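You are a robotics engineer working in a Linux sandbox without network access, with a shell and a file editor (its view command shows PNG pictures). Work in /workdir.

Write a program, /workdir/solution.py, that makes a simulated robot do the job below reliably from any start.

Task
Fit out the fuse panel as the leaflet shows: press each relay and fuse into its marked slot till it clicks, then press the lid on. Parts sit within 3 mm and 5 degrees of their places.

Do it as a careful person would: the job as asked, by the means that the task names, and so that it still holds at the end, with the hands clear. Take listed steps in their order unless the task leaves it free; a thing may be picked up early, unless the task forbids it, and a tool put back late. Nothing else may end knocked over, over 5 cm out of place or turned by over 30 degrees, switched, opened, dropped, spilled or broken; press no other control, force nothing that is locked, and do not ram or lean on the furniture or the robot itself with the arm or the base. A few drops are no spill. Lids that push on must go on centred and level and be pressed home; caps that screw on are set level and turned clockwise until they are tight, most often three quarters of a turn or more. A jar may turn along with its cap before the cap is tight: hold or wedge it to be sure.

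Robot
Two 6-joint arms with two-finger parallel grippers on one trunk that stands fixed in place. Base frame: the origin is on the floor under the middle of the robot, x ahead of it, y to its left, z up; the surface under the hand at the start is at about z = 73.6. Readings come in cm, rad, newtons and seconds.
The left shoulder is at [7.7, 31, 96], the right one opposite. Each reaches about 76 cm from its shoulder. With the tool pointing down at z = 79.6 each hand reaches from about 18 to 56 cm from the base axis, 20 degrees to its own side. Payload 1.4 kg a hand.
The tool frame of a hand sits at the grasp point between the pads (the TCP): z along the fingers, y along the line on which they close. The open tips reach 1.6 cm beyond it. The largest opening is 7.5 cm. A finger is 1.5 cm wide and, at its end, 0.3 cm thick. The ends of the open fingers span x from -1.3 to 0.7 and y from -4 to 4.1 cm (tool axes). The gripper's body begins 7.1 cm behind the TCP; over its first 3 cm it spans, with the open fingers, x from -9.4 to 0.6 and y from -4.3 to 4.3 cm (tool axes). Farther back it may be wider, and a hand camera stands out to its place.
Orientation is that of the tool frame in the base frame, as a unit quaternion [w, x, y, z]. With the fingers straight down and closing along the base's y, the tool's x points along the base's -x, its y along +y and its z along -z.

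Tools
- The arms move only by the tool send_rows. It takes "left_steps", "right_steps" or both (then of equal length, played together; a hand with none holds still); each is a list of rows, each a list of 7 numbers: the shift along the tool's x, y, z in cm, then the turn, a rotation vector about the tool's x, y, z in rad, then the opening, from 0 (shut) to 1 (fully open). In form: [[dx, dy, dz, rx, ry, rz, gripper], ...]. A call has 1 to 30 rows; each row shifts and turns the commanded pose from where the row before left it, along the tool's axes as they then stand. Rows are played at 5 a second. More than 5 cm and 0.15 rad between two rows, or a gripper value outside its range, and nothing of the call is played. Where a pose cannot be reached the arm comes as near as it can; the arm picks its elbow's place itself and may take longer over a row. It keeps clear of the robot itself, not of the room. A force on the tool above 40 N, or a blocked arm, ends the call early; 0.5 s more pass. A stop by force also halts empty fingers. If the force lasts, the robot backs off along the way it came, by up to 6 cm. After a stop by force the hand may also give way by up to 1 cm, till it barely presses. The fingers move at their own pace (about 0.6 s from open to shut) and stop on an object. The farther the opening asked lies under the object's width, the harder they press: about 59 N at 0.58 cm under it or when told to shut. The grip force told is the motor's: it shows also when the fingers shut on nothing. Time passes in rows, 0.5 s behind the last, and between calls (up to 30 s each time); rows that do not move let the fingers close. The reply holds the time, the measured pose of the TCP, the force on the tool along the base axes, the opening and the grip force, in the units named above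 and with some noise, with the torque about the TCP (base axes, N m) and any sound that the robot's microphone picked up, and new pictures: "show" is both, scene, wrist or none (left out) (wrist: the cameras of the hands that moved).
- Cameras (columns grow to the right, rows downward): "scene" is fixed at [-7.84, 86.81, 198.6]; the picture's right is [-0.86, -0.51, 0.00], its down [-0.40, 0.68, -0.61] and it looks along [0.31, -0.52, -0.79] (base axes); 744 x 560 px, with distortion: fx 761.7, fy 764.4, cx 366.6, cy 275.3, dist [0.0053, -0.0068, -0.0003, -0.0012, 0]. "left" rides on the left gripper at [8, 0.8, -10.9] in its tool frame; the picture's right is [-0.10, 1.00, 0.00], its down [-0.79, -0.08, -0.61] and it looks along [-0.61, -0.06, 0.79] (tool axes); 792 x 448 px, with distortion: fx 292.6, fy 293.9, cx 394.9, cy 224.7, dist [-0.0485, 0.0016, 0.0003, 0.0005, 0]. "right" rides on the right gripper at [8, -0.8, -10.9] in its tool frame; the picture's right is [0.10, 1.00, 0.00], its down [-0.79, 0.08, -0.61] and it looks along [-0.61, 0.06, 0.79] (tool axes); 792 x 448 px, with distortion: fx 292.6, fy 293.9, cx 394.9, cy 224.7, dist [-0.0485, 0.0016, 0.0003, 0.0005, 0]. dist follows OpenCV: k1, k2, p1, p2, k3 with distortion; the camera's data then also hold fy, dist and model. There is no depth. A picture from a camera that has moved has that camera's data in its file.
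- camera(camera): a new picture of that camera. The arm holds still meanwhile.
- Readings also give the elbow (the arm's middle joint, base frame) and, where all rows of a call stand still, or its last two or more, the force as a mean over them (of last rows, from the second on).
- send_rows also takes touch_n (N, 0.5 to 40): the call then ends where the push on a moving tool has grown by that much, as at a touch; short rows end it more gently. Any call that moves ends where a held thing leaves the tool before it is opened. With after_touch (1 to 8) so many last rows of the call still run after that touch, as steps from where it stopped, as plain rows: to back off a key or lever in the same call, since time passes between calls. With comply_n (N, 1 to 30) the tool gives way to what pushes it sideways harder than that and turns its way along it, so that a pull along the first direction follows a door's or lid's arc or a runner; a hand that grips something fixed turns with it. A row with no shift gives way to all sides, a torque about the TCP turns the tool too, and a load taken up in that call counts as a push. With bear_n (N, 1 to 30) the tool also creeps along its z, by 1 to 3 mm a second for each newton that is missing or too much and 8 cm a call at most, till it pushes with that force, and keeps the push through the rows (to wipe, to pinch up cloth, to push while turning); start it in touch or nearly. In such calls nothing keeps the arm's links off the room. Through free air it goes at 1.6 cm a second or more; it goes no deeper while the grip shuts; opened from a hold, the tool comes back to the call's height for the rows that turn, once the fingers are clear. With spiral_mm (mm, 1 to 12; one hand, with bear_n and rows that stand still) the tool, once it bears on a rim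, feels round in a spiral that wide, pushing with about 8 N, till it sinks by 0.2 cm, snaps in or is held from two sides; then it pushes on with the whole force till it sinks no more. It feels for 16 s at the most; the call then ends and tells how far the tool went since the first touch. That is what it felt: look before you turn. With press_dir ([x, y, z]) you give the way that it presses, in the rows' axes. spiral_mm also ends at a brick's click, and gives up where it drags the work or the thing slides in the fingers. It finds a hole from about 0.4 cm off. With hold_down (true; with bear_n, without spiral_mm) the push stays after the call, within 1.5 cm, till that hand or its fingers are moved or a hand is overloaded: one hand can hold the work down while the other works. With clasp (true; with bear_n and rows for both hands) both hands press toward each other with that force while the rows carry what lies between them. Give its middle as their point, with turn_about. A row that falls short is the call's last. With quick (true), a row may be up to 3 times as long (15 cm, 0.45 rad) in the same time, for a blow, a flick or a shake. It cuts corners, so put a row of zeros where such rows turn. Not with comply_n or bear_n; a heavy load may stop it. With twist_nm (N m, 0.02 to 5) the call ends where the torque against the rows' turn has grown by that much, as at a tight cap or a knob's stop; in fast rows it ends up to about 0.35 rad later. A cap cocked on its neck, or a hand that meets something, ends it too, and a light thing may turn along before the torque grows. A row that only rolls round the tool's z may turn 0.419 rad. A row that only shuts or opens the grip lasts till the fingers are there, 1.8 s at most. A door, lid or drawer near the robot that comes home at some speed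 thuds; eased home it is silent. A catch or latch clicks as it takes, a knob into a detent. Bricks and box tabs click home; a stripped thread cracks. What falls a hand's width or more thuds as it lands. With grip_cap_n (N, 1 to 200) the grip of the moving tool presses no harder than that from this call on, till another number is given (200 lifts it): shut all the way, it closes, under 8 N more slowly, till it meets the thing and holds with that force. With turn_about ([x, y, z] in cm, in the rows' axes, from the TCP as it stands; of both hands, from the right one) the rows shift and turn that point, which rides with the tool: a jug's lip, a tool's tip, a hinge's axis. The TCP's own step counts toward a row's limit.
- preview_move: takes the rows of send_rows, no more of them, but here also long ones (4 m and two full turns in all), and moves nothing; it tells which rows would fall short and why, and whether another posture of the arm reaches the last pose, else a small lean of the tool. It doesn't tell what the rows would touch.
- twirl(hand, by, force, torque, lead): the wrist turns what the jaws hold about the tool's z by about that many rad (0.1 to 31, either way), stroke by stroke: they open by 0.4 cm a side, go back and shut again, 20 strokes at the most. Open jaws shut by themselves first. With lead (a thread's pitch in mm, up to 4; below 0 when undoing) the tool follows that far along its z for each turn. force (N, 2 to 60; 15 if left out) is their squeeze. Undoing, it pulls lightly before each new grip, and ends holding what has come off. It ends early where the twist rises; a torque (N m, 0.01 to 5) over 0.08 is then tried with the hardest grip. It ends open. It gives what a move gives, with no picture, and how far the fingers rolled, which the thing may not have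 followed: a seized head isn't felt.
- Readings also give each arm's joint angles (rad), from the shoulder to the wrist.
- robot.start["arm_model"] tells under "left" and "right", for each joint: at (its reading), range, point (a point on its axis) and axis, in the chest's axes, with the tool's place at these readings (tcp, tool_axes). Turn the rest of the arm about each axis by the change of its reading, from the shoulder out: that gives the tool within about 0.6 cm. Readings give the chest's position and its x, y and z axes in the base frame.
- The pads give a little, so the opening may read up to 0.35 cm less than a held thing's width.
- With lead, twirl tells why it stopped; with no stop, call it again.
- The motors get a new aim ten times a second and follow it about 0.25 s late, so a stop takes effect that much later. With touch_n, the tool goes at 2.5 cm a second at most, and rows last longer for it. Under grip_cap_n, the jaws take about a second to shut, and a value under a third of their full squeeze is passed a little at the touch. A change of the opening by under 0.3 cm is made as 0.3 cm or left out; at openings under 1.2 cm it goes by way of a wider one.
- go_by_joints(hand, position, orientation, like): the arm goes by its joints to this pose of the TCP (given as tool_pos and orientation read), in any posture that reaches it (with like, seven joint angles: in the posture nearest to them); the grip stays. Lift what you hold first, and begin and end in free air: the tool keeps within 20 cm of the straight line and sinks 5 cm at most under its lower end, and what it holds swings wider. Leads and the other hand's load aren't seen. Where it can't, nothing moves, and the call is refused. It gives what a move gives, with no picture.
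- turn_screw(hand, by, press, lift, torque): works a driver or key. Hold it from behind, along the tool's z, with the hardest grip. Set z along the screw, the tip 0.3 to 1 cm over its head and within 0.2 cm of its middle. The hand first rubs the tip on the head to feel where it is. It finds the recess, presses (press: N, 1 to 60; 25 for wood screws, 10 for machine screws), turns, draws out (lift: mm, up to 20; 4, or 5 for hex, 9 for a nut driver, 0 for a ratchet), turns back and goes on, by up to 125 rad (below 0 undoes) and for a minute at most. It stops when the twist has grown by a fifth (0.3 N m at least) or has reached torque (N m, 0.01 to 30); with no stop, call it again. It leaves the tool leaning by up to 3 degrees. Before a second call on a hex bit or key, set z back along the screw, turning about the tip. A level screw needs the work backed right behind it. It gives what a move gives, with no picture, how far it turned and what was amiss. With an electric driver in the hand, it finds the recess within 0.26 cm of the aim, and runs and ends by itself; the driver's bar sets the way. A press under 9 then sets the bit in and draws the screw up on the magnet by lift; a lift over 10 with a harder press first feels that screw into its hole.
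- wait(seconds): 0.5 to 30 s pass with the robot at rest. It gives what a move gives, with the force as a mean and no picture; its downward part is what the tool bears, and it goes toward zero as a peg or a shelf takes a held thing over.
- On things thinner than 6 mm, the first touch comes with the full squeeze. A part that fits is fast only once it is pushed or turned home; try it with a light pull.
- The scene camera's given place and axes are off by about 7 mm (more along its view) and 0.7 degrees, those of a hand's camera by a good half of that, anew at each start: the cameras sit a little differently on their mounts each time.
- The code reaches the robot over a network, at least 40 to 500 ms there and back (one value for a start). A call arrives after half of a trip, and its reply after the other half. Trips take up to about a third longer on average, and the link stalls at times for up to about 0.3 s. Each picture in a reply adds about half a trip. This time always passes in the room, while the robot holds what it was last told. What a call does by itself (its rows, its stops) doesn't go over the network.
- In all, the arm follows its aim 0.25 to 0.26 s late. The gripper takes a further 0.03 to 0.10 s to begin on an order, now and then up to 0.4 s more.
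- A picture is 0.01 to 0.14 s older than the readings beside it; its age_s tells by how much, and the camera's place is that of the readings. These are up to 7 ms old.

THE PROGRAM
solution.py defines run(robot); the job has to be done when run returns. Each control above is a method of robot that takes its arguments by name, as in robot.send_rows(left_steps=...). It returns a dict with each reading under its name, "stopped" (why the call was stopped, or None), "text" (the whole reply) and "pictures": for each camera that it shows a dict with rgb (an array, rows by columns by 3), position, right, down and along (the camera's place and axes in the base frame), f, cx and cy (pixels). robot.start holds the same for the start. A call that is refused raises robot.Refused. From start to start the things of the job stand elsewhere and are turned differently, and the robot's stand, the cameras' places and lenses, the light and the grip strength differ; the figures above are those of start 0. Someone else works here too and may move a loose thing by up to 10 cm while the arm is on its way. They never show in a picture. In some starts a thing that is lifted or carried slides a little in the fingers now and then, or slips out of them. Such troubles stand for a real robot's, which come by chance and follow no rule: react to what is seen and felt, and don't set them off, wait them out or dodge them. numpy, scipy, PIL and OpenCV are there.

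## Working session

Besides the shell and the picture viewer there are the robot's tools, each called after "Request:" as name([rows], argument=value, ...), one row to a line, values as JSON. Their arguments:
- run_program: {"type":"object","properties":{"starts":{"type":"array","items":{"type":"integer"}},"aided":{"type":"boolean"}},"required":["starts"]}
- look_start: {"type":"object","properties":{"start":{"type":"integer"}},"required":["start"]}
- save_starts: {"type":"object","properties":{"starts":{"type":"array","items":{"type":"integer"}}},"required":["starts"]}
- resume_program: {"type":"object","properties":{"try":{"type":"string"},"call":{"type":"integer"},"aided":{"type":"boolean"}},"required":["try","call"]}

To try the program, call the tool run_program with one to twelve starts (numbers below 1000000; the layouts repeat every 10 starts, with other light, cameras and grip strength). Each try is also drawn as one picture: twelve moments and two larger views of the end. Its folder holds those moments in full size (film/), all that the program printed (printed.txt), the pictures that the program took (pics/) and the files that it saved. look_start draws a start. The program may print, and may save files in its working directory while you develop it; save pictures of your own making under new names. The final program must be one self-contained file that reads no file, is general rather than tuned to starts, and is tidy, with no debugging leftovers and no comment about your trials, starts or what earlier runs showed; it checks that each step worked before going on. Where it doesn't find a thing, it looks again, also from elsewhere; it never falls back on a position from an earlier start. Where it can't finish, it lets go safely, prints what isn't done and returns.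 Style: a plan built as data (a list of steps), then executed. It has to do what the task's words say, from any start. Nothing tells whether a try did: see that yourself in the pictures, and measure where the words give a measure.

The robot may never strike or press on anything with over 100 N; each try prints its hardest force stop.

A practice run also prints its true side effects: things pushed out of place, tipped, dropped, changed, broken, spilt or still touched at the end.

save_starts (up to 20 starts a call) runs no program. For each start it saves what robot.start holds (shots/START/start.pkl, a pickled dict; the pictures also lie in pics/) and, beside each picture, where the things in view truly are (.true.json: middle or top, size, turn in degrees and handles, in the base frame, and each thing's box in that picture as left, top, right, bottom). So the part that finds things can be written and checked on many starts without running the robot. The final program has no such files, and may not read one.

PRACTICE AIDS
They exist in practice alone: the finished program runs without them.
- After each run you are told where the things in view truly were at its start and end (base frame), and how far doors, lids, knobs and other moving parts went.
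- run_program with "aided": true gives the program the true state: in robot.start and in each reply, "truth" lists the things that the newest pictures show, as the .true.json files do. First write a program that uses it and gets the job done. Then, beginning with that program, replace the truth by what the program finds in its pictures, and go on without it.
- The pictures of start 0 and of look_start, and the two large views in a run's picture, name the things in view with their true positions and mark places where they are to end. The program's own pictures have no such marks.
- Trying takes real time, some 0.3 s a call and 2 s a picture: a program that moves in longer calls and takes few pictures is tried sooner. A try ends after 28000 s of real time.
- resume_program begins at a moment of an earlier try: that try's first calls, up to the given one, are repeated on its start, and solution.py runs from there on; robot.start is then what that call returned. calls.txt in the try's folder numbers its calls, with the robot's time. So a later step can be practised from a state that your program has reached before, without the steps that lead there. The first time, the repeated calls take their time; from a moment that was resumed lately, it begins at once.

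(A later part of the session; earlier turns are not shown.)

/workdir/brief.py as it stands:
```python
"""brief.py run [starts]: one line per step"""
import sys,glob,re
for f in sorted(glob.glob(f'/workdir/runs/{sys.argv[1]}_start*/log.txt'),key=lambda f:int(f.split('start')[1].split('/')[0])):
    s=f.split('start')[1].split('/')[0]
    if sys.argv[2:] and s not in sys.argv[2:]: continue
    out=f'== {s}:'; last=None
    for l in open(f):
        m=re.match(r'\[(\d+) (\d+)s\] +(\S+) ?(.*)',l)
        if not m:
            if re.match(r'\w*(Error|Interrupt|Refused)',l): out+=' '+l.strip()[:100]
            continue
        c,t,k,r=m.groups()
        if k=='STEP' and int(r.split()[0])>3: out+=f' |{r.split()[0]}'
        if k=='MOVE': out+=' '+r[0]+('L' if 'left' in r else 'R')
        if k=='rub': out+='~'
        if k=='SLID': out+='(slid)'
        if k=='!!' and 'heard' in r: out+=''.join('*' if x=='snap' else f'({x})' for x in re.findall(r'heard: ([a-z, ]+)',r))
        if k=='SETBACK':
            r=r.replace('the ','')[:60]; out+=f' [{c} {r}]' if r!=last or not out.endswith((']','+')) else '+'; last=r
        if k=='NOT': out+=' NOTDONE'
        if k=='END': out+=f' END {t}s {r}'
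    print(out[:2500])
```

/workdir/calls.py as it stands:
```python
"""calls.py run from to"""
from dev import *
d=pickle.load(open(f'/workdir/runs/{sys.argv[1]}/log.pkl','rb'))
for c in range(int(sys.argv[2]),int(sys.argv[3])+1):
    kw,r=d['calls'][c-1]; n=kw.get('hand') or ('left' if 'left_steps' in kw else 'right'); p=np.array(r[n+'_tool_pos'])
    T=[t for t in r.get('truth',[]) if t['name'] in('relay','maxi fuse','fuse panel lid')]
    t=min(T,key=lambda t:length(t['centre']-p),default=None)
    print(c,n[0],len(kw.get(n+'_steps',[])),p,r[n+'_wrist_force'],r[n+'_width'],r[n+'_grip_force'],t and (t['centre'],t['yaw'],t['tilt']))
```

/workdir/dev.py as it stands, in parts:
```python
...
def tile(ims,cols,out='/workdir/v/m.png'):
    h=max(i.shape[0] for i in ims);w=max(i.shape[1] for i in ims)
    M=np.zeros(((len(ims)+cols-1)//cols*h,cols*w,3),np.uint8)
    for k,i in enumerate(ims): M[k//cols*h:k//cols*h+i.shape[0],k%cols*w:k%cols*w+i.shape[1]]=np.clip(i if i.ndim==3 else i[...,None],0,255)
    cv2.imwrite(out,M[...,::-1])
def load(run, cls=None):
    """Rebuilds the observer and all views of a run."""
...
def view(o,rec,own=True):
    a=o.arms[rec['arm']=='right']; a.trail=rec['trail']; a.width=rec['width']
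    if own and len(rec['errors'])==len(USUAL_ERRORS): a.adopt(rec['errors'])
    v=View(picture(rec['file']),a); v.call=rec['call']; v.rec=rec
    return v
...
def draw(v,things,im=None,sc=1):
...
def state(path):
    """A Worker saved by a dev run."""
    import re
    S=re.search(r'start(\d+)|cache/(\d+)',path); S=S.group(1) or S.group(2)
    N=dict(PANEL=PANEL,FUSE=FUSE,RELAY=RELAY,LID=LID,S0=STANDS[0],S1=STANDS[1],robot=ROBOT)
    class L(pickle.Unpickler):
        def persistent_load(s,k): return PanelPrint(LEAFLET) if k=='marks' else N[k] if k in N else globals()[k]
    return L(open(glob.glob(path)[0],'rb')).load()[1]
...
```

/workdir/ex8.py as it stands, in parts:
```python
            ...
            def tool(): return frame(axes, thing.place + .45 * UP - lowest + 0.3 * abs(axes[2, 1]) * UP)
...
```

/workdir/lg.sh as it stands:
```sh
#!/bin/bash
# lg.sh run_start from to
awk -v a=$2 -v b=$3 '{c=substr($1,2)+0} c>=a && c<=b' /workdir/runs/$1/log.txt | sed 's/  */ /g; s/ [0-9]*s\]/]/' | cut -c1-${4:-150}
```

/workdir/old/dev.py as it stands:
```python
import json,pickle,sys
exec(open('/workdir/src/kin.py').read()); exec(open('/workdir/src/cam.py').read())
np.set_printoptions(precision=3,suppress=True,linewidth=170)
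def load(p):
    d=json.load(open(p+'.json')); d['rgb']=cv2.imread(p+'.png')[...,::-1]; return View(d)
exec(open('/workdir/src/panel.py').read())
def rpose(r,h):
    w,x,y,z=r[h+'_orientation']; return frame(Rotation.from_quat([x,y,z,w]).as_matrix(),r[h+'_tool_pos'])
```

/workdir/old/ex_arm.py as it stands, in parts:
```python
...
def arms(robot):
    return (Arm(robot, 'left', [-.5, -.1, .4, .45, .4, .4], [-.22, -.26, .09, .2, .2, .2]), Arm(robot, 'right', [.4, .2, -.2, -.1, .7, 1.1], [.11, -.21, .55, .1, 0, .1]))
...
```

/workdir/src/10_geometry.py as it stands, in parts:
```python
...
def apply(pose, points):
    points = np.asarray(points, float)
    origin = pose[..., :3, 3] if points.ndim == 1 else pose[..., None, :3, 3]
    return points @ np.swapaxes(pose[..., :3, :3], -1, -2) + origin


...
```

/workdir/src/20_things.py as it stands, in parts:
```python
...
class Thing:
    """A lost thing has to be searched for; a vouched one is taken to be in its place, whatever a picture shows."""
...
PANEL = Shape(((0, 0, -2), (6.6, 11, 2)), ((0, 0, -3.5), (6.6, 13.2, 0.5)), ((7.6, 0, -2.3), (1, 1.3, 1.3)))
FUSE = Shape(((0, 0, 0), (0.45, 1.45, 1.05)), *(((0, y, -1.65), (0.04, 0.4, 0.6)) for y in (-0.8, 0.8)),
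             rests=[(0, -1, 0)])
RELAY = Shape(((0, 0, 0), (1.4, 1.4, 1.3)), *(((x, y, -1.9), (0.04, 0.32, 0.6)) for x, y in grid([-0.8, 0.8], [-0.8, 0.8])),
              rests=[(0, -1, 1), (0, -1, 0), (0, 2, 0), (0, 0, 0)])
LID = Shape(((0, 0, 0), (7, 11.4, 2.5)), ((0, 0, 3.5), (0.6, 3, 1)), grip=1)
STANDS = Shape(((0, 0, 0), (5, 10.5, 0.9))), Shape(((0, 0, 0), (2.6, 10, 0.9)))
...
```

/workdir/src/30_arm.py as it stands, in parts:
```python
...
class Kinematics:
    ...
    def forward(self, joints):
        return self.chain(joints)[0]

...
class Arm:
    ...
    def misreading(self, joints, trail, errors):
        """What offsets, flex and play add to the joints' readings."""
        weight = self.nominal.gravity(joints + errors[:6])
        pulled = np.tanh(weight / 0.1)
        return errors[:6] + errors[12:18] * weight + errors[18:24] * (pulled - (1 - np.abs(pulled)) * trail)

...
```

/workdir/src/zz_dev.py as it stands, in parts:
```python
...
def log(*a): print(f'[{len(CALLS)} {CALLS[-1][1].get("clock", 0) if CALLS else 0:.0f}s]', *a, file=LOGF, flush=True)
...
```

Request:
run_program(starts=[3,14,6,7,18,9,19,16,45,15], aided=true)

```text
start 3: the program ran to its end; ended at 1292 s after 572 calls; force stops 0; side effects: none; picture: runs/021_start3/film.png
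truly, at the start (base frame, cm): relay middle [60.9, -24.9, 75.0], turned -143.0 degrees; relay middle [21.8, -31.7, 75.0], turned -157.0 degrees; relay middle [20.8, -39.2, 75.0], turned -144.0 degrees; relay middle [28.1, -10.7, 75.0], turned -27.0 degrees; relay middle [50.3, -27.6, 75.1], turned -131.0 degrees; maxi fuse middle [36.5, 6.0, 74.0], turned 100.0 degrees; maxi fuse middle [61.0, 38.2, 74.0], turned 94.0 degrees; maxi fuse middle [36.6, 37.7, 74.0], turned -22.0 degrees; maxi fuse middle [69.6, 15.6, 74.0], turned -88.0 degrees; maxi fuse middle [57.4, 29.9, 74.0], turned 82.0 degrees; maxi fuse middle [27.2, 15.3, 74.0], turned -12.0 degrees; maxi fuse middle [62.5, 12.3, 74.0], turned -10.0 degrees; maxi fuse middle [43.2, 8.2, 74.0], turned -142.0 degrees; maxi fuse middle [64.9, -12.7, 74.0], turned 99.0 degrees; maxi fuse middle [65.3, 2.6, 74.0], turned -64.0 degrees; fuse panel lid middle [54.8, -43.8, 77.1], turned -96.0 degrees
truly, at the end (base frame, cm): relay middle [53.1, -11.7, 78.4], turned -100.0 degrees; relay middle [52.3, -16.0, 78.4], turned -100.0 degrees; relay middle [51.6, -20.4, 78.4], turned -100.0 degrees; maxi fuse middle [43.7, -14.5, 78.1], turned 80.0 degrees; maxi fuse middle [48.0, -15.3, 78.1], turned 80.0 degrees; maxi fuse middle [47.2, -19.6, 78.1], turned 80.0 degrees; maxi fuse middle [44.4, -10.2, 78.1], turned 80.0 degrees; maxi fuse middle [48.7, -11.0, 78.1], turned 80.0 degrees; maxi fuse middle [42.9, -18.9, 78.1], turned 80.0 degrees; fuse panel lid middle [48.8, -10.9, 79.9], turned -100.0 degrees; relay stand middle [36.2, -39.2, 74.5], turned -100.0 degrees

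start 14: the program ran to its end; ended at 1399 s after 606 calls; force stops 0; side effects: none; picture: runs/021_start14/film.png
truly, at the start (base frame, cm): relay middle [61.2, -24.4, 75.5], turned -150.0 degrees; relay middle [59.5, 5.4, 75.5], turned 91.0 degrees; relay middle [50.1, 7.2, 75.8], turned -61.0 degrees; relay middle [39.1, -12.5, 75.5], turned 53.0 degrees; relay middle [35.3, 13.0, 75.5], turned -123.0 degrees; maxi fuse middle [54.0, 46.6, 74.6], turned -128.0 degrees; maxi fuse middle [41.9, 8.2, 74.6], turned -168.0 degrees; maxi fuse middle [34.6, 19.7, 74.6], turned -11.0 degrees; maxi fuse middle [24.1, 41.0, 74.6], turned -115.0 degrees; maxi fuse middle [64.3, 28.3, 74.6], turned 4.0 degrees; maxi fuse middle [29.7, 31.6, 74.6], turned -37.0 degrees; maxi fuse middle [64.8, 56.4, 74.6], turned -52.0 degrees; maxi fuse middle [60.3, 63.2, 74.6], turned -103.0 degrees; maxi fuse middle [36.1, 34.9, 74.6], turned 113.0 degrees; maxi fuse middle [36.7, 26.8, 74.6], turned -159.0 degrees; fuse panel lid middle [76.7, -10.9, 77.6], turned -50.0 degrees
truly, at the end (base frame, cm): fuse panel lid middle [50.4, 23.0, 80.5], turned 105.0 degrees; fuse stand middle [41.3, 51.6, 75.0], turned -75.0 degrees

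start 6: the program ran to its end; ended at 1777 s after 685 calls; force stops 0; side effects: none; picture: runs/021_start6/film.png
truly, at the start (base frame, cm): relay middle [28.8, -45.6, 74.6], turned -131.0 degrees; relay middle [28.6, -55.7, 74.6], turned 110.0 degrees; relay middle [33.6, -34.0, 74.6], turned 7.0 degrees; relay middle [28.0, -63.8, 74.6], turned 160.0 degrees; relay middle [39.4, -66.1, 74.6], turned -1.0 degrees; maxi fuse middle [36.2, -11.8, 73.7], turned -8.0 degrees; maxi fuse middle [36.9, -3.6, 73.7], turned 18.0 degrees; maxi fuse middle [56.8, 29.6, 73.7], turned -10.0 degrees; maxi fuse middle [66.7, -12.7, 73.7], turned 34.0 degrees; maxi fuse middle [71.3, 1.7, 73.7], turned 132.0 degrees; maxi fuse middle [60.7, -2.3, 73.7], turned 91.0 degrees; maxi fuse middle [59.5, -28.4, 73.7], turned 101.0 degrees; maxi fuse middle [62.5, 3.9, 73.7], turned 96.0 degrees; maxi fuse middle [45.6, 23.8, 73.7], turned -117.0 degrees; maxi fuse middle [47.0, -2.1, 73.7], turned 79.0 degrees; fuse panel lid middle [61.5, -50.8, 76.7], turned -5.0 degrees
truly, at the end (base frame, cm): relay middle [56.0, -12.3, 78.1], turned -97.0 degrees; relay middle [55.5, -16.7, 78.0], turned -97.0 degrees; relay middle [54.9, -21.1, 78.1], turned -97.0 degrees; relay middle [53.8, -29.8, 78.0], turned -97.0 degrees; relay middle [54.4, -25.4, 78.0], turned -97.0 degrees; maxi fuse middle [51.7, -11.8, 77.7], turned 83.0 degrees; maxi fuse middle [50.0, -24.9, 77.7], turned 83.0 degrees; maxi fuse middle [50.5, -20.4, 77.7], turned 83.0 degrees; maxi fuse middle [51.1, -16.1, 77.7], turned 83.0 degrees; maxi fuse middle [49.4, -29.2, 77.7], turned 83.0 degrees; maxi fuse middle [45.0, -28.7, 77.7], turned 83.0 degrees; maxi fuse middle [46.2, -19.9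, 77.8], turned 83.0 degrees; maxi fuse middle [46.7, -15.6, 77.7], turned 83.0 degrees; maxi fuse middle [45.6, -24.3, 77.7], turned 83.0 degrees; maxi fuse middle [47.3, -11.2, 77.7], turned 83.0 degrees; fuse panel lid middle [61.3, -51.3, 76.7], turned -6.0 degrees
olution.py", line 1989, in note
    if os.path.exists('/workdir/STOP') or r['clock'] > s.start['clock'] + float(OPT.get('cap', 2400)) or len(SETBACKS) > int(OPT.get('setbacks', 20)): raise KeyboardInterrupt
                                                                                                                                                       ^^^^^^^^^^^^^^^^^^^^^^^
KeyboardInterrupt

start 7: the program ran to its end; ended at 1199 s after 536 calls; force stops 0; side effects: none; picture: runs/021_start7/film.png
truly, at the start (base frame, cm): relay middle [38.4, -7.6, 75.1], turned 97.0 degrees; relay middle [33.5, -30.3, 75.1], turned 173.0 degrees; relay middle [31.8, -21.8, 75.1], turned 0.0 degrees; relay middle [47.0, -42.8, 75.1], turned -142.0 degrees; relay middle [38.3, 6.6, 75.1], turned -126.0 degrees; maxi fuse middle [37.8, 19.4, 74.1], turned 148.0 degrees; maxi fuse middle [37.7, 48.9, 74.1], turned -29.0 degrees; maxi fuse middle [58.9, 43.9, 74.1], turned 107.0 degrees; maxi fuse middle [25.5, 20.9, 74.1], turned 20.0 degrees; maxi fuse middle [39.0, 0.5, 74.1], turned 26.0 degrees; maxi fuse middle [54.3, 24.0, 74.1], turned 74.0 degrees; maxi fuse middle [35.4, 29.8, 74.1], turned 117.0 degrees; maxi fuse middle [54.0, 50.0, 74.1], turned 157.0 degrees; maxi fuse middle [62.7, 14.4, 74.1], turned 62.0 degrees; maxi fuse middle [26.8, 15.3, 74.1], turned 58.0 degrees; fuse panel lid middle [63.6, -29.2, 77.2], turned -67.0 degrees
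truly, at the end (base frame, cm): maxi fuse middle [52.7, -4.5, 78.2], turned 99.0 degrees; maxi fuse middle [48.4, -5.3, 78.2], turned 99.0 degrees; fuse panel lid middle [51.4, 4.2, 80.0], turned -81.0 degrees; fuse stand middle [45.2, 33.6, 74.6], turned -81.0 degrees

start 18: the program ran to its end; ended at 1388 s after 585 calls; force stops 0; side effects: none; picture: runs/021_start18/film.png
truly, at the start (base frame, cm): relay middle [47.5, -22.3, 75.3], turned -46.0 degrees; relay middle [31.2, -6.8, 75.3], turned -97.0 degrees; relay middle [52.9, -55.3, 75.3], turned -10.0 degrees; relay middle [39.4, -19.3, 75.3], turned -18.0 degrees; relay middle [34.2, -33.1, 75.3], turned -71.0 degrees; maxi fuse middle [71.3, 19.3, 74.3], turned 17.0 degrees; maxi fuse middle [32.7, -19.2, 74.3], turned 95.0 degrees; maxi fuse middle [67.3, 26.3, 74.3], turned 43.0 degrees; maxi fuse middle [60.8, 12.2, 74.3], turned -124.0 degrees; maxi fuse middle [40.9, 16.4, 74.3], turned -104.0 degrees; maxi fuse middle [65.6, 2.8, 74.3], turned -125.0 degrees; maxi fuse middle [49.8, 9.0, 74.5], turned 44.0 degrees; maxi fuse middle [40.8, 2.0, 74.3], turned -18.0 degrees; maxi fuse middle [71.4, 10.8, 74.3], turned 180.0 degrees; maxi fuse middle [28.1, 14.5, 74.3], turned -21.0 degrees; fuse panel lid middle [58.1, -35.0, 77.4], turned 87.0 degrees
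truly, at the end (base frame, cm): relay middle [56.5, -1.9, 78.7], turned -92.0 degrees; relay middle [56.6, 2.6, 78.7], turned 88.0 degrees; relay middle [56.3, -6.3, 78.7], turned 88.0 degrees; relay middle [56.1, -10.7, 78.7], turned 88.0 degrees; relay middle [56.0, -15.1, 78.7], turned 88.0 degrees; maxi fuse middle [51.6, -14.9, 78.4], turned 88.0 degrees; maxi fuse middle [52.0, -1.7, 78.4], turned 88.0 degrees; maxi fuse middle [47.3, -10.4, 78.4], turned 88.0 degrees; maxi fuse middle [51.7, -10.5, 78.4], turned 88.0 degrees; maxi fuse middle [52.2, 2.7, 78.4], turned 88.0 degrees; maxi fuse middle [47.8, 2.9, 78.4], turned 88.0 degrees; maxi fuse middle [47.6, -1.6, 78.4], turned 88.0 degrees; maxi fuse middle [47.5, -5.9, 78.4], turned 88.0 degrees; maxi fuse middle [51.9, -6.1, 78.4], turned 88.0 degrees; maxi fuse middle [47.2, -14.7, 78.4], turned 88.0 degrees; fuse panel lid middle [51.9, -6.1, 80.2], turned 88.0 degrees

start 9: the program ran to its end; ended at 1577 s after 649 calls; force stops 0; side effects: none; picture: runs/021_start9/film.png
truly, at the start (base frame, cm): relay middle [31.6, -24.8, 75.3], turned 26.0 degrees; relay middle [64.6, 3.5, 75.3], turned 136.0 degrees; relay middle [56.8, -25.8, 75.3], turned 13.0 degrees; relay middle [63.5, 12.2, 75.3], turned -8.0 degrees; relay middle [37.0, -5.9, 75.3], turned 15.0 degrees; maxi fuse middle [28.5, 11.9, 74.3], turned 128.0 degrees; maxi fuse middle [59.7, 19.2, 74.3], turned -169.0 degrees; maxi fuse middle [56.9, 37.5, 74.3], turned -80.0 degrees; maxi fuse middle [30.7, 18.5, 74.3], turned 99.0 degrees; maxi fuse middle [33.8, 4.4, 74.3], turned -55.0 degrees; maxi fuse middle [30.9, 26.2, 74.3], turned 153.0 degrees; maxi fuse middle [29.8, 40.0, 74.3], turned 160.0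 degrees; maxi fuse middle [49.7, 46.9, 74.3], turned 19.0 degrees; maxi fuse middle [60.8, 26.7, 74.3], turned 68.0 degrees; maxi fuse middle [35.8, 13.4, 74.3], turned 39.0 degrees; fuse panel lid middle [74.8, -26.0, 77.4], turned -142.0 degrees
truly, at the end (base frame, cm): maxi fuse middle [46.7, -1.4, 78.4], turned 101.0 degrees; fuse panel lid middle [49.3, 8.1, 80.2], turned -79.0 degrees; fuse stand middle [42.0, 37.3, 74.8], turned -79.0 degrees

start 19: the program ran to its end; ended at 1436 s after 568 calls; force stops 0; side effects: none; picture: runs/021_start19/film.png
truly, at the start (base frame, cm): relay middle [35.5, -18.9, 75.6], turned 26.0 degrees; relay middle [68.5, 9.4, 75.6], turned 136.0 degrees; relay middle [60.8, -19.9, 75.6], turned 13.0 degrees; relay middle [67.4, 18.1, 75.6], turned -8.0 degrees; relay middle [40.9, 0.0, 75.6], turned 15.0 degrees; maxi fuse middle [32.4, 17.8, 74.6], turned 128.0 degrees; maxi fuse middle [63.6, 25.0, 74.6], turned -169.0 degrees; maxi fuse middle [60.8, 43.4, 74.6], turned -80.0 degrees; maxi fuse middle [34.7, 24.4, 74.6], turned 99.0 degrees; maxi fuse middle [37.7, 10.3, 74.6], turned -55.0 degrees; maxi fuse middle [34.8, 32.1, 74.6], turned 153.0 degrees; maxi fuse middle [33.7, 45.8, 74.6], turned 160.0 degrees; maxi fuse middle [53.6, 52.8, 74.6], turned 19.0 degrees; maxi fuse middle [64.7, 32.5, 74.6], turned 68.0 degrees; maxi fuse middle [39.8, 19.3, 74.6], turned 39.0 degrees; fuse panel lid middle [78.8, -20.2, 77.7], turned -142.0 degrees
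truly, at the end (base frame, cm): relay middle [55.9, 23.5, 79.0], turned 101.0 degrees; relay middle [56.7, 19.2, 79.0], turned 101.0 degrees; relay middle [57.6, 14.9, 79.0], turned -79.0 degrees; relay middle [58.4, 10.5, 79.0], turned -79.0 degrees; relay middle [59.3, 6.2, 79.0], turned -79.0 degrees; maxi fuse middle [54.9, 5.3, 78.7], turned 101.0 degrees; maxi fuse middle [54.1, 9.7, 78.7], turned 101.0 degrees; maxi fuse middle [53.2, 14.0, 78.7], turned 101.0 degrees; maxi fuse middle [52.4, 18.3, 78.7], turned 101.0 degrees; maxi fuse middle [51.5, 22.7, 78.7], turned 101.0 degrees; maxi fuse middle [49.8, 8.8, 78.7], turned 101.0 degrees; maxi fuse middle [50.6, 4.5, 78.7], turned 101.0 degrees; fuse panel lid middle [70.1, -33.3, 81.2], turned -83.0 degrees; fuse stand middle [45.9, 43.1, 75.1], turned -79.0 degrees
Not done: press the lid on (it is out of sight or reach).

start 16: the program ran to its end; ended at 1998 s after 757 calls; force stops 0; side effects: none; picture: runs/021_start16/film.png
truly, at the start (base frame, cm): relay middle [32.7, -15.8, 75.7], turned -131.0 degrees; relay middle [32.5, -25.9, 75.7], turned 110.0 degrees; relay middle [37.5, -4.2, 75.7], turned 7.0 degrees; relay middle [31.9, -34.0, 75.7], turned 160.0 degrees; relay middle [43.3, -36.3, 75.7], turned -1.0 degrees; maxi fuse middle [40.1, 17.9, 74.7], turned -8.0 degrees; maxi fuse middle [40.8, 26.1, 74.7], turned 18.0 degrees; maxi fuse middle [60.6, 59.3, 74.7], turned -10.0 degrees; maxi fuse middle [70.5, 17.1, 74.7], turned 34.0 degrees; maxi fuse middle [75.1, 31.5, 74.7], turned 132.0 degrees; maxi fuse middle [64.6, 27.5, 74.7], turned 91.0 degrees; maxi fuse middle [63.3, 1.4, 74.7], turned 101.0 degrees; maxi fuse middle [66.4, 33.6, 74.7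], turned 96.0 degrees; maxi fuse middle [49.4, 53.6, 74.7], turned -117.0 degrees; maxi fuse middle [50.8, 27.7, 74.7], turned 79.0 degrees; fuse panel lid middle [65.4, -21.1, 77.8], turned -5.0 degrees
truly, at the end (base frame, cm): fuse panel lid middle [54.4, 9.3, 80.6], turned 83.0 degrees; relay stand middle [42.7, -19.5, 75.2], turned -100.0 degrees

start 45: the program ran to its end; ended at 1600 s after 702 calls; force stops 0; side effects: none; picture: runs/021_start45/film.png
truly, at the start (base frame, cm): relay middle [53.2, -70.4, 76.1], turned -41.0 degrees; relay middle [40.2, -20.2, 76.1], turned 137.0 degrees; relay middle [31.2, -32.9, 76.1], turned -51.0 degrees; relay middle [66.9, -31.8, 76.1], turned 171.0 degrees; relay middle [47.2, -33.7, 76.4], turned -91.0 degrees; maxi fuse middle [42.6, -14.0, 75.1], turned -68.0 degrees; maxi fuse middle [39.6, -31.4, 75.1], turned 126.0 degrees; maxi fuse middle [41.5, -5.9, 75.1], turned -174.0 degrees; maxi fuse middle [66.2, -2.4, 75.1], turned 17.0 degrees; maxi fuse middle [61.7, 3.5, 75.1], turned 71.0 degrees; maxi fuse middle [36.3, 6.6, 75.1], turned 51.0 degrees; maxi fuse middle [55.3, -3.0, 75.1], turned 61.0 degrees; maxi fuse middle [65.8, -10.3, 75.1], turned -5.0 degrees; maxi fuse middle [73.1, 12.6, 75.1], turned -104.0 degrees; maxi fuse middle [63.0, 12.9, 75.1], turned -44.0 degrees; fuse panel lid middle [58.5, -47.9, 78.2], turned -89.0 degrees
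truly, at the end (base frame, cm): relay middle [59.4, -10.3, 79.5], turned 89.0 degrees; relay middle [59.3, -14.5, 79.6], turned 89.0 degrees; relay middle [59.2, -19.1, 79.5], turned 89.0 degrees; relay middle [59.0, -27.8, 79.5], turned 89.0 degrees; maxi fuse middle [55.0, -10.2, 79.2], turned 89.0 degrees; maxi fuse middle [54.9, -14.6, 79.2], turned 89.0 degrees; maxi fuse middle [54.7, -23.4, 79.2], turned 89.0 degrees; maxi fuse middle [54.6, -27.7, 79.2], turned 89.0 degrees; maxi fuse middle [50.6, -10.1, 79.2], turned 89.0 degrees; maxi fuse middle [50.4, -18.9, 79.2], turned 89.0 degrees; maxi fuse middle [50.5, -14.5, 79.2], turned 89.0 degrees; maxi fuse middle [50.3, -23.3, 79.2], turned 89.0 degrees; maxi fuse middle [50.2, -27.7, 79.2], turned 89.0 degrees; fuse panel lid middle [54.8, -18.9, 81.0], turned -91.0 degrees; relay stand middle [46.7, -48.8, 75.6], turned -91.0 degrees

start 15: the program ran to its end; ended at 1880 s after 693 calls; force stops 0; side effects: none; picture: runs/021_start15/film.png
truly, at the start (base frame, cm): relay middle [53.9, -40.4, 75.8], turned -41.0 degrees; relay middle [40.8, 9.8, 75.8], turned 137.0 degrees; relay middle [31.8, -2.9, 75.8], turned -51.0 degrees; relay middle [67.6, -1.8, 75.8], turned 171.0 degrees; relay middle [47.8, -3.7, 76.1], turned -91.0 degrees; maxi fuse middle [43.2, 16.0, 74.9], turned -68.0 degrees; maxi fuse middle [40.2, -1.4, 74.9], turned 126.0 degrees; maxi fuse middle [42.2, 24.1, 74.9], turned -174.0 degrees; maxi fuse middle [66.9, 27.6, 74.9], turned 17.0 degrees; maxi fuse middle [62.3, 33.4, 74.9], turned 71.0 degrees; maxi fuse middle [37.0, 36.6, 74.9], turned 51.0 degrees; maxi fuse middle [56.0, 27.0, 74.9], turned 61.0 degrees; maxi fuse middle [66.4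, 19.7, 74.9], turned -5.0 degrees; maxi fuse middle [73.7, 42.6, 74.9], turned -104.0 degrees; maxi fuse middle [63.7, 42.9, 74.9], turned -44.0 degrees; fuse panel lid middle [59.1, -17.9, 77.9], turned -89.0 degrees
truly, at the end (base frame, cm): relay middle [60.0, 19.7, 79.2], turned -91.0 degrees; relay middle [59.9, 15.4, 79.2], turned 89.0 degrees; relay middle [59.8, 11.0, 79.2], turned -91.0 degrees; relay middle [59.6, 2.2, 79.2], turned 89.0 degrees; relay middle [59.7, 6.6, 79.2], turned -91.0 degrees; maxi fuse middle [55.6, 19.9, 79.0], turned 89.0 degrees; maxi fuse middle [55.5, 15.4, 79.0], turned 89.0 degrees; maxi fuse middle [55.4, 11.1, 79.0], turned 89.0 degrees; maxi fuse middle [55.3, 6.7, 79.0], turned 89.0 degrees; maxi fuse middle [55.2, 2.2, 79.0], turned 89.0 degrees; maxi fuse middle [51.2, 19.9, 79.0], turned 89.0 degrees; maxi fuse middle [51.1, 15.6, 79.0], turned 89.0 degrees; maxi fuse middle [51.0, 11.2, 78.9], turned 89.0 degrees; maxi fuse middle [50.9, 6.8, 79.0], turned 89.0 degrees; maxi fuse middle [50.8, 2.4, 79.1], turned 89.0 degrees; fuse panel lid middle [55.4, 11.0, 80.8], turned -91.0 degrees
```

```bash
cd /workdir && python3 brief.py 021
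```

```text
== 3: |4 dR dL dL dL cR dL |5 cR fR~* |6 cR fR~* |7 cR fR~* |8 cR fR~* |9 cR fR~* |10 cL fL~* |11 cL fR~* |12 fR~* |13 cL fR~* |14 cL fR~* |15 fL~* |16 cL fL~* |17 cL fR~* |18 fL~* |19 cL fR~* |20 fR~* |21 END 1292s real 1511 cpu 81 MB 356
== 6: |4 dL dR cR [74 right arm stopped: stopped in row 3 (right hand): held thing] dL [92 60 A is not where it was] |5 cR fR~* |6 cR fR~* |7 cR fR~* |8 fR~* |9 cR fR~* |10 fR~* |11 fR~* |12 fL~* |13 cL fR~* |14 cL fR~* |15 cL fR~* |16 cL fR~* |17 cR fR~* |18 cL fR~ [486 right arm stopped: out of reach] pR* |19 cR fR~ [530 right arm stopped: out of reach] pR* |20 fR [552 fingers missed lid] fR [563 fingers missed lid] fR [574 fingers missed lid] fR [584 fingers missed lid] fR [595 fingers missed lid] fR [605 fingers missed lid] fR [618 fingers missed lid] fR [628 fingers missed lid] fR [641 fingers missed lid] fR [653 fingers missed lid] fR [664 fingers missed lid] fR [674 fingers missed lid] fR [684 fingers missed lid] KeyboardInterrupt END 1777s real 1867 cpu 85 MB 364
== 7: |4 |5 cR fL~* |6 cR fL~* |7 cR fL~* |8 cL fL~* |9 cR cR fR~* |10 cL fL~* |11 fL~* |12 cL fR~* |13 cL fR~* |14 cL fR~* |15 fL~* |16 cL fL~* |17 cL fR~* |18 cL fR~* |19 cL fR~* |20 fR~* |21 END 1199s real 1375 cpu 67 MB 362
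== 9: |4 cL(slid) dL |5 cR fL~* |6 cL(slid) fL~~* |7 cR fL~* |8 cL fL~* |9 cR fR(slid) fR(slid) fR~* |10 fL~* |11 fL~* |12 cL fR~* |13 cL fL~* |14 cL fR~* |15 cR fL~* |16 fL~* |17 fL~* |18 cL fR~* |19 cL fR~* |20 dR fR~~~ [572 lid does not go in] pR fR(slid) fR~~~ [623 lid does not go in] pR fR~* |21 END 1577s real 1859 cpu 77 MB 373
== 14: |4 dL dL |5 cR fL~* |6 cR fL~* |7 cL fL~* |8 cR fL~* |9 cR cL fL~* |10 cL fL~* |11 cL fL~* |12 fL~* |13 cL fL~* |14 cL fL~* |15 fL~ [403 left arm stopped: out of reach] pL* |16 cL fL~ [447 left arm stopped: out of reach] pL* |17 cL fL~* |18 cL fL~* |19 cL fL~* |20 dR cR fL~* |21 END 1399s real 1587 cpu 77 MB 366
== 15: |4 dL dL dR dR [83 PUMP is not where it was] dR dR dL |5 cR fL~* |6 cL cL fL~* |7 cR fL~* |8 cL cR fL~* |9 cR cR fL~~~ [323 PUMP does not go in] pL(slid) fR~~~ [356 PUMP does not go in] pR fL~* |10 cR fL~* |11 cR fL~* |12 fL~* |13 cL fL~* |14 cL fR~* |15 fL~* |16 cL fL~* |17 cL [576 30 A is not where it was] cL fL~* |18 cL fL~* |19 cL fL~* |20 fR~* |21 END 1880s real 2030 cpu 97 MB 367
== 16: |4 dL [51 20 A is not where it was] dR [66 30 A is not where it was] cR dL dL [106 60 A is not where it was] |5 cL fL~* |6 cR cR fL~* |7 cL fL~* |8 cR fR~* |9 cR fR~~~ [290 PUMP does not go in] pR fR~* |10 fL~* |11 cL fL~* |12 fL~* |13 cL fL~* |14 cL fL~* |15 cL fL~* |16 fL~* |17 cL fL~* |18 fL~* |19 cL [553 fingers missed 20 A] dL cL fL~* |20 dR [600 lid is not where it was] dR cR [625 fingers missed lid] cR [635 fingers missed lid] cR [647 fingers missed lid] cR [659 fingers missed lid] cR [670 fingers missed lid] cR [684 fingers missed lid] cR [695 fingers missed lid] cR [708 fingers missed lid] dR cR fL~* |21 END 1998s real 2085 cpu 93 MB 362
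== 18: |4 dL [46 30 A is not where it was] dL cL dL [86 60 A is not where it was] dL dL |5 fL~* |6 cR fR~* |7 cR fR~* |8 cR fR~* |9 cR fR~* |10 cL fR~* |11 cR fR~* |12 cL fR~* |13 cL fR~* |14 cL fR~* |15 fL~* |16 cL fR~* |17 cR fL~* |18 cL fR~* |19 fL~~~* |20 fR~* |21 END 1388s real 1551 cpu 77 MB 372
== 19: |4 dL cL dL |5 cR fL~* |6 cL fL~* |7 cR fL~* |8 cL fL~* |9 cL fL~* |10 fL~* |11 cL fL~* |12 cL fL~* |13 fL~* |14 cL fR~* |15 cL fL~* |16 fL~* |17 cL fL~* |18 cL fR~* |19 cL fR~* |20 dR fR~~~ [556 lid does not go in] pR(slid) [567 lid does not go in] NOTDONE |20 [567 it is out of sight or reach] NOTDONE |21 END 1436s real 1675 cpu 79 MB 376
== 45: |4 dL [55 20 A is not where it was] cR dR cR [87 30 A is not where it was] cR dL [118 40 A is not where it was] dL dL dL [150 50 A is not where it was] |5 cR fR~* |6 cR cR fR~* |7 cR fR~* |8 cL fR~~* |9 cR cR fR~* |10 cR fR~* |11 cR fR~* |12 cL fR~* |13 cL fR~* |14 cL fR~* |15 fR~* |16 fR~* |17 cL fR~* |18 cL fR~* |19 cL fR~* |20 fR~~~ [670 lid does not go in] pR(slid) fR~* |21 END 1600s real 1823 cpu 89 MB 362
```

```bash
cd /workdir; for x in "6 540 566" "16 601 637" "16 708 760" "19 515 570"; do set -- $x; echo "== $1"; ./lg.sh 021_start$1 $2 $3 140 | grep -v "bear 4 \|bear 0.5\|STEP"; done
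```

```text
== 6
[540] bear 11.2 0.34 [ 0.12 0.02 0.2 0.06 -0.29 -0.3 ] [-5.6, 0.0, 9.2] ([45.0, -28.7, 78.1], 83.0, 1)
[541] !! None ['heard: snap']
[541] bear 18.2 0.04 [ 0.28 -0.05 -0.2 0.15 -0.68 -0.16] [-1.1, -0.4, 12.5] ([45.0, -28.7, 77.7], 83.0, 1)
[545] MOVE fit lid right 0.8 lean 48 48 X [ 60.58 -50.08 76.02] [ 49.78 -19.96 78.82] rest 0
[547] snap 546 [-0.21 0.06 -0.01 0.04 0.01 0.36] 0.65
[551] settled [-0.26 -0.08 0. 0.02 -0.3 -0. ]
[552] SETBACK the fingers missed the lid
[557] spot lid [0.66 1.1 0.05] [ 60.6 -50.41 76.02] 0
[557] MOVE fit lid right 0.9 lean 34 34 X [ 60.6 -50.41 76.02] [ 49.78 -19.96 78.82] rest 0
[559] snap 558 [ 0.04 -0.1 -0. 0.06 0. -0.42] 0.68
[562] settled [ 0.17 0.07 0.12 -0.03 -0.18 -0.18]
[563] SETBACK the fingers missed the lid
== 16
[606] spot lid [0.66 1.11 0.06] [ 64.52 -20.86 77.11] 0
[606] MOVE drag lid right 4.2 lean 11 11 X [ 64.52 -20.86 77.11] [ 54.52 -20.86 77.11] rest 0
[609] snap 608 [ 0.2 0.37 -0. -0.01 0.01 -0.34] 0.54
[610] settled [ 0.05 0. 0.01 -0.16 -0.07 0.18]
[619] spot lid [0.86 1.42 0.04] [ 56.15 -21.2 77.11] 0
[619] MOVE carry lid right 3.1 lean 53 53 X [ 56.15 -21.2 77.11] [34. 20. 77.11] rest 0
[621] snap 620 [-0.1 0.56 -0.01 -0.01 0.01 -1.1 ] 0.67
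[624] settled [ 0.07 -0. 0.01 0.16 0.14 -0.07]
[625] SETBACK the fingers missed the lid
[630] spot lid [0.72 1.18 0.06] [ 56.34 -21.25 77.11] 0
[630] MOVE carry lid right 3.5 lean 61 61 X [ 56.34 -21.25 77.11] [36. 28. 77.11] rest 0
[632] snap 631 [-0.33 0.89 -0.01 -0.12 -0. -1.61] 0.62
[634] settled [ 0.15 -0.01 -0.03 0.11 0.12 -0.2 ]
[635] SETBACK the fingers missed the lid
== 16
[708] SETBACK the fingers missed the lid
[713] spot lid [0.77 1.14 0.05] [ 56.22 -21.92 77.11] 0
[713] MOVE drag lid right 5.6 lean 32 32 [ 56.22 -21.92 77.11] [ 49.22 -34.05 77.11] rest 0
[715] snap 714 [-0.07 0.37 -0.02 0.06 -0.02 1.3 ] 0.58
[716] settled [ 0.03 0.05 0.02 0.02 0. -0.18]
[724] spot lid [0.7 1.15 0.05] [ 54.84 -25.4 77.11] 0
[724] MOVE carry lid right 2.9 lean 57 57 [ 54.84 -25.4 77.11] [32. 4. 77.11] rest 0
[726] snap 725 [-0.16 -0.2 -0.09 -0.01 -0.05 -0.86] 0.31
[729] settled [ 0.02 -0.09 -0.03 0.09 0.14 -0.23]
[731] picked 5.94 [ 0.04 0. 0. 0. -0.14 0. ]
[738] MOVE fit lid left 0.7 lean 42 42 [31.99 3.92 77.11] [53.44 9.79 79.91] rest 0
[741] snap 740 [ 0.41 -0.02 -0.03 0. 0.02 1.05] 0.40
[743] settled [ 0.13 -0.12 0.09 0.1 0.08 -0.04]
[745] picked 5.95 [-0.05 0. 0.15 0. 0.08 0. ]
[749] settled [ 0.37 0.09 0.05 -0.11 0.6 0.09]
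[750] rub [ 0.31 -0.05] ([54.3, 9.3, 80.9], 83.0, 0)
[751] bear 8.0 0.12 [ 0.16 0.1 -0.19 0.18 -1.02 -0.33] [7.6, -3.3, 6.9] ([54.3, 9.3, 80.7], 83.0, 1)
[752] !! None ['heard: snap']
[752] bear 13.0 -0.04 [ 0.37 0.21 -0.51 0.08 -1.25 -0.57] [6.1, -2.0, 10.5] ([54.4, 9.3, 80.6], 83.0, 0)
[757] END real 2085 cpu 93 MB 362
== 19
[515] bear 8.0 0.70 [ 0.25 -0.08 0.29 0.22 -0.88 0.65] [1.6, 1.6, 8.6] ([50.6, 4.5, 79.2], 101.0, 2)
[516] !! None ['heard: snap']
[516] bear 13.0 0.16 [ 0.47 0.02 -0.44 0.4 -1.48 0.61] [-2.9, -4.7, 12.4] ([50.6, 4.5, 78.7], 101.0, 2)
[520] MOVE drag lid right 5.4 lean 17 17 [ 78.91 -18.03 76.9 ] [ 69.01 -27.93 76.9 ] rest 0
[522] snap 521 [-0.19 -0.19 -0. 0.06 0.01 -1.39] 0.40
[523] settled [-0.09 -0.02 -0.02 -0.03 -0.04 0.24]
[531] spot lid [0.65 1.18 0.04] [ 69.49 -25.7 76.9 ] 0
[531] MOVE fit lid right 1.3 lean 61 61 [ 69.49 -25.7 76.9 ] [53.09 15.19 79.7 ] rest 0
[533] snap 532 [-0.2 -0.25 -0.04 0.02 -0.01 -0.2 ] 0.50
[537] settled [ 0.17 -0.06 0.02 0.06 0.16 -0.22]
[539] picked 5.95 [-0.07 0. 0.17 0. 0.16 -0. ]
[543] settled [-3.41 -1.27 -0.36 3.82 -4.97 0.39]
[544] rub [-2.14 0.85] ([53.2, 14.0, 78.7], 101.0, 1)
[545] bear 8.0 4.67 [-0.8 -0.12 4.14 0.75 4.1 -1.59] [-5.1, -2.0, 14.6] ([57.6, 14.9, 79.0], -79.0, 1)
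[548] settled [-3.14 -0.32 -0.12 0.88 -4.59 0.43]
[549] rub [-1.75 0.04] ([53.2, 14.0, 78.7], 101.0, 1)
[550] bear 8.0 4.52 [-0.56 -0.35 3.99 0.37 3.46 -0.82] [-11.9, -10.2, 14.6] ([53.2, 14.0, 78.7], 101.0, 1)
[553] settled [-3. 0.21 -0.3 0.06 -4.48 0.81]
[554] rub [-1.84 -0.25] ([53.2, 14.0, 78.7], 101.0, 1)
[555] bear 8.0 4.61 [-0.7 -0.41 4.07 0.11 3.71 -0.62] [1.3, 3.5, 13.9] ([53.2, 14.0, 78.7], 101.0, 1)
[556] SETBACK the lid does not go in
[558] MOVE put_down lid right 0.3 lean 61 61 [ 69.81 -25.65 76.9 ] [ 68. -32. 76.9] rest 0
[560] SLID [-0.17 0.04 -0.11] [-1.15]
[567] spot lid [0.5 0.69 0.13] [ 87.2 -31.8 76.9] 0
[567] SETBACK the lid does not go in
[567] NOT DONE press the lid on the lid does not go in
[567] SETBACK it is out of sight or reach
[567] NOT DONE press the lid on it is out of sight or reach
[568] END real 1675 cpu 79 MB 376
```

```bash
cd /workdir && python3 calls.py 021_start6 552 552 | cut -c1-200; python3 calls.py 021_start6 563 563 | cut -c1-200; python3 calls.py 021_start16 625 625 | cut -c1-200; cat > /tmp/a.py <<'EOF'
from dev import *
ims=[]
for run,a,b in (('021_start19',532,560),('021_start9',545,580),('021_start45',645,680)):
    o=load(run)
    recs=[r for r in o.d['views'] if a<=r['call']<=b]
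    print(run,[(r['call'],r['load']) for r in recs])
    k=[i for i,r in enumerate(recs) if r['load']][0]
    for r in recs[k-1:k+2]:
        v=view(o,r); S=[PANEL,FUSE,RELAY,LID,*STANDS]
        th=[Thing(k,S[s],p) for k,s,p,f in r['things'] if s in(0,3)]
        if r['load']: th[-1].pose=v.tool@r['hold']
        ims.append(cv2.resize(draw(v,th),None,fx=.6,fy=.6,interpolation=cv2.INTER_AREA))
tile(ims,3)
EOF
python3 - < /tmp/a.py
```

```text
552 r 1 [ 60.41 -51.23  81.06] [5.4, -2.9, 0.1] 1.55 49.8 ([61.4, -51.1, 76.7], -5.0, 0)
563 r 1 [ 60.35 -51.24  80.61] [-11.8, 6.4, 0.1] 1.55 50.8 ([61.4, -50.9, 76.8], -5.0, 0)
625 r 1 [ 55.53 -21.15  81.89] [1.2, 0.0, -0.1] 1.56 50.2 ([57.1, -21.9, 77.8], -9.0, 0)
021_start19 [(532, None), (538, None), (540, 'lid'), (559, 'lid')]
021_start9 [(545, None), (546, None), (547, None), (548, None), (554, None), (556, 'lid'), (575, 'lid')]
021_start45 [(648, None), (652, None), (654, 'lid'), (672, 'lid'), (678, None), (679, None)]
```

View /workdir/v/m.png

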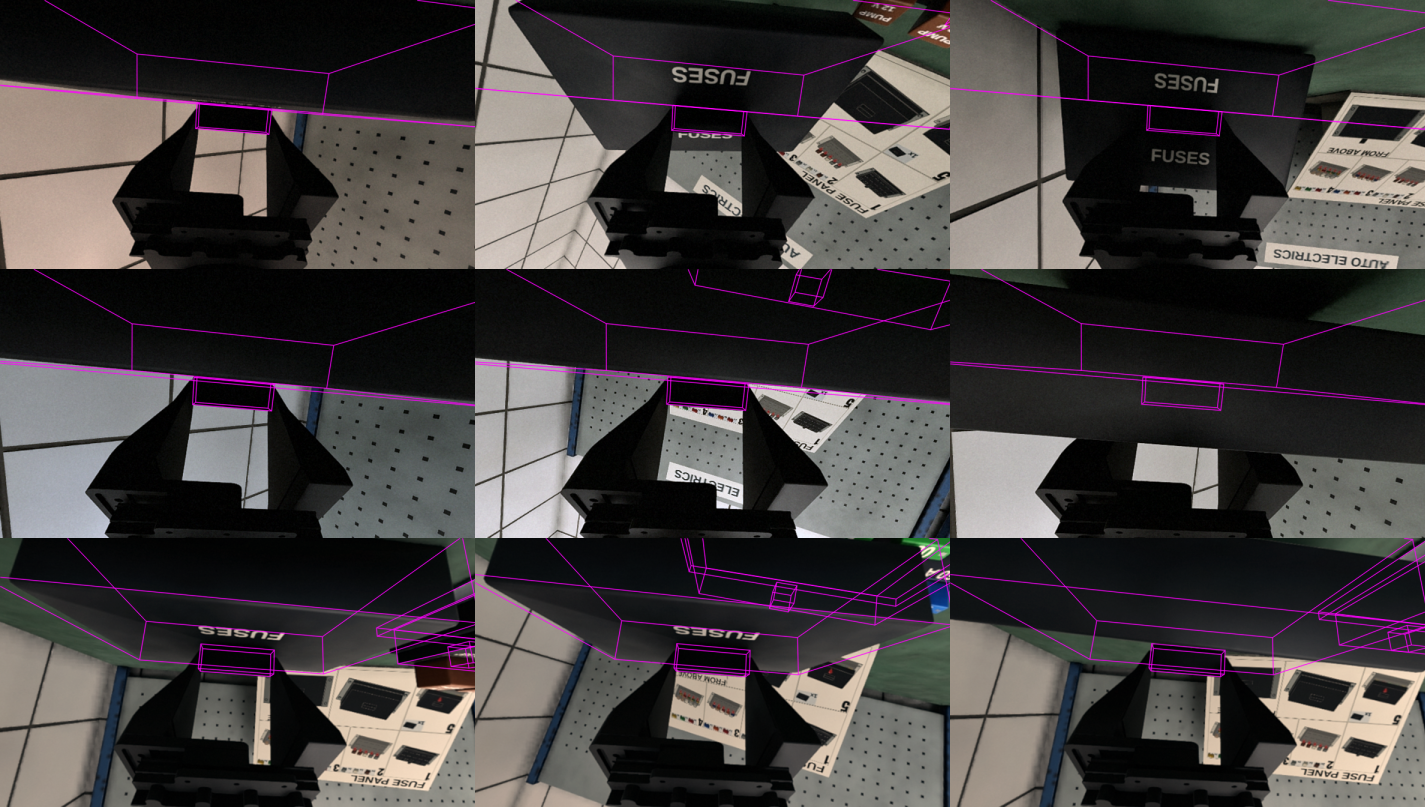

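```bash
cd /workdir && cat > /tmp/a.py <<'EOF'
from dev import *
for S in (19,9,45,3,7,14,15,16,18):
    run=f'021_start{S}'; W=state(f'runs/{run}/state20_*'); d=pickle.load(open(f'runs/{run}/log.pkl','rb'))
    lid=lambda c:next(((*t['centre'],t['yaw'],t['tilt']) for t in d['calls'][c-1][1].get('truth',[]) if 'lid' in t['name']),None)
    for r in d['views']:
        if r['load']=='lid':
            a=W.arms[r['arm']=='right']; m=[m for m in d['moves'] if m[0]==r['call']][0]
            P=a.kin.forward(m[2]+a.misreading(m[2],0,a.errors))@r['hold']
            print(S,r['call'],'tilt max',round(np.degrees(np.arccos(P[:,2,2])).max()),'rows',len(P),'low',(apply(P,LID.points)[...,2].min(-1)-W.bench.level).min().round(1),'before',lid(r['call']-1),'after',lid(r['call']))
EOF
python3 - < /tmp/a.py; for x in "9 548 572" "45 646 670"; do set -- $x; echo "== $1"; ./lg.sh 021_start$1 $2 $3 100 | grep -v "bear 4 \|bear 0.5\|STEP"; done
```

```text
19 540 tilt max 2 rows 17 low 6.2 before (68.0, -27.3, 81.4, -132.0, 2) after (59.7, -1.8, 92.8, -106.0, 60)
19 559 tilt max 15 rows 22 low 3.0 before (58.1, 15.2, 90.7, -79.0, 87) after (69.3, -32.9, 81.6, -84.0, 83)
9 556 tilt max 2 rows 17 low 6.6 before (64.4, -34.1, 81.1, -137.0, 2) after (52.2, 1.0, 85.3, -90.0, 9)
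9 575 tilt max 4 rows 14 low 3.0 before (52.7, -0.2, 85.1, -83.0, 21) after (63.7, -33.0, 79.9, -137.0, 23)
9 590 tilt max 2 rows 18 low 6.0 before (65.1, -34.9, 81.3, -138.0, 2) after (48.9, 7.8, 84.2, -79.0, 1)
9 592 tilt max 2 rows 18 low 3.0 before (48.9, 7.8, 84.1, -79.0, 2) after (66.3, -33.7, 79.7, -116.0, 2)
9 607 tilt max 3 rows 17 low 6.5 before (66.2, -33.6, 81.1, -115.0, 3) after (52.7, 1.1, 85.4, -87.0, 9)
9 625 tilt max 3 rows 16 low 3.0 before (53.3, 0.0, 85.0, -84.0, 22) after (65.4, -33.1, 79.9, -117.0, 23)
9 637 tilt max 2 rows 19 low 3.7 before (67.3, -34.4, 81.0, -118.0, 2) after (48.8, 8.0, 84.7, -78.0, 2)
45 654 tilt max 3 rows 13 low 6.5 before (57.8, -47.8, 82.2, -89.0, 2) after (55.2, -26.3, 86.6, -99.0, 11)
45 672 tilt max 2 rows 12 low 3.0 before (56.7, -27.3, 86.5, -95.0, 19) after (56.7, -47.9, 80.8, -90.0, 21)
45 689 tilt max 3 rows 14 low 6.6 before (58.5, -48.3, 81.8, -89.0, 3) after (53.9, -18.9, 85.4, -90.0, 2)
3 559 tilt max 4 rows 15 low 6.5 before (54.0, -43.5, 81.0, -96.0, 2) after (48.5, -11.3, 84.6, -99.0, 2)
7 524 tilt max 5 rows 16 low 6.6 before (62.8, -29.2, 80.8, -67.0, 2) after (50.9, 3.7, 84.1, -81.0, 3)
14 579 tilt max 2 rows 19 low 3.0 before (68.4, -12.8, 81.3, -36.0, 3) after (32.3, 9.1, 80.1, 6.0, 2)
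14 593 tilt max 7 rows 20 low 6.3 before (31.9, 9.9, 82.3, 7.0, 1) after (49.6, 22.9, 84.9, 104.0, 2)
15 681 tilt max 3 rows 14 low 6.3 before (58.5, -18.6, 81.6, -91.0, 3) after (55.2, 10.8, 84.9, -93.0, 2)
16 733 tilt max 80 rows 46 low 3.0 before (33.5, 2.1, 129.2, 16.0, 49) after (32.6, 3.6, 80.1, 0.0, 2)
16 746 tilt max 8 rows 17 low 6.3 before (32.5, 4.4, 82.3, 1.0, 1) after (53.8, 9.6, 85.2, 82.0, 2)
18 573 tilt max 3 rows 13 low 6.4 before (57.3, -35.0, 81.3, 87.0, 2) after (51.6, -6.5, 84.5, 89.0, 2)
== 9
[549] snap 548 [-0.28 -0.29 -0.05 -0.01 -0. -0.33] 0.50
[553] settled [ 0.3 -0.1 -0.01 -0.01 0.33 -0.28]
[555] picked 5.98 [-0.18 0. 0.26 0. 0.33 -0. ]
[559] settled [-3.32 -6.43 -0.01 13.66 -3.15 -1.99]
[560] rub [-2.29 7.74] ([49.3, 8.1, 78.4], 101.0, 0)
[561] bear 8.0 1.60 [-1.11 0.59 1.14 -3.64 1.88 -4.47] [2.2, 2.3, 7.6] ([55.3, 0.4, 78.7], -79.0, 0)
[564] settled [-2.54 -6.86 0.79 14.26 -3.15 0.05]
[565] rub [-2.27 8. ] ([49.3, 8.1, 78.4], 101.0, 0)
[566] bear 8.0 1.33 [-1.04 0.33 0.86 -4.04 1.94 -4.8 ] [6.3, 2.8, 4.9] ([55.3, 0.4, 78.7], -79.0, 0)
[569] settled [-2.49 -6.84 0.79 14.34 -3.33 -0.12]
[570] rub [-2.23 7.83] ([49.3, 8.1, 78.4], 101.0, 0)
[571] bear 8.0 1.50 [-1.18 0.55 1.03 -3.39 2.03 -4.03] [7.3, 3.9, 2.3] ([55.3, 0.4, 78.7], -79.0, 0)
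[572] SETBACK the lid does not go in
== 45
[647] MOVE fit lid right 0.7 lean 42 42 [ 57.93 -48.45 77.36] [ 55.12 -19.79 80.16] rest 0
[649] snap 648 [-0.23 -0.53 -0. -0. -0.01 -0.03] 0.43
[651] settled [ 0.15 0.02 0.04 -0.14 0.24 -0.11]
[653] picked 5.95 [ 0.11 0. 0.14 0. -0.24 0. ]
[657] settled [-2.65 -6.06 -1.73 12.35 -3.09 -0.1 ]
[658] rub [ 1.69 -7.47] ([54.8, -19.0, 79.2], 89.0, 0)
[659] bear 8.0 1.97 [ 0.75 -0.66 1.63 2.57 -1.84 -4.85] [2.8, -1.0, 9.4] ([54.6, -27.7, 79.2], 89.0,
[662] settled [-2.71 -6.48 -0.73 13.19 -4.22 1.78]
[663] rub [ 2.05 -7.68] ([54.8, -19.0, 79.2], 89.0, 0)
[664] bear 8.0 1.82 [ 0.81 -0.47 1.48 2.14 -2. -4.77] [-4.5, -3.3, 9.7] ([59.0, -27.8, 79.5], 89.0, 
[667] settled [-2.76 -6.51 -0.54 13.44 -4.89 2.05]
[668] rub [ 2.18 -7.67] ([54.8, -19.0, 79.2], 89.0, 0)
[669] bear 8.0 1.56 [ 0.79 -0.54 1.22 2.58 -1.7 -5.12] [-3.4, -2.1, 7.3] ([59.0, -27.8, 79.5], 89.0,
[670] SETBACK the lid does not go in
```

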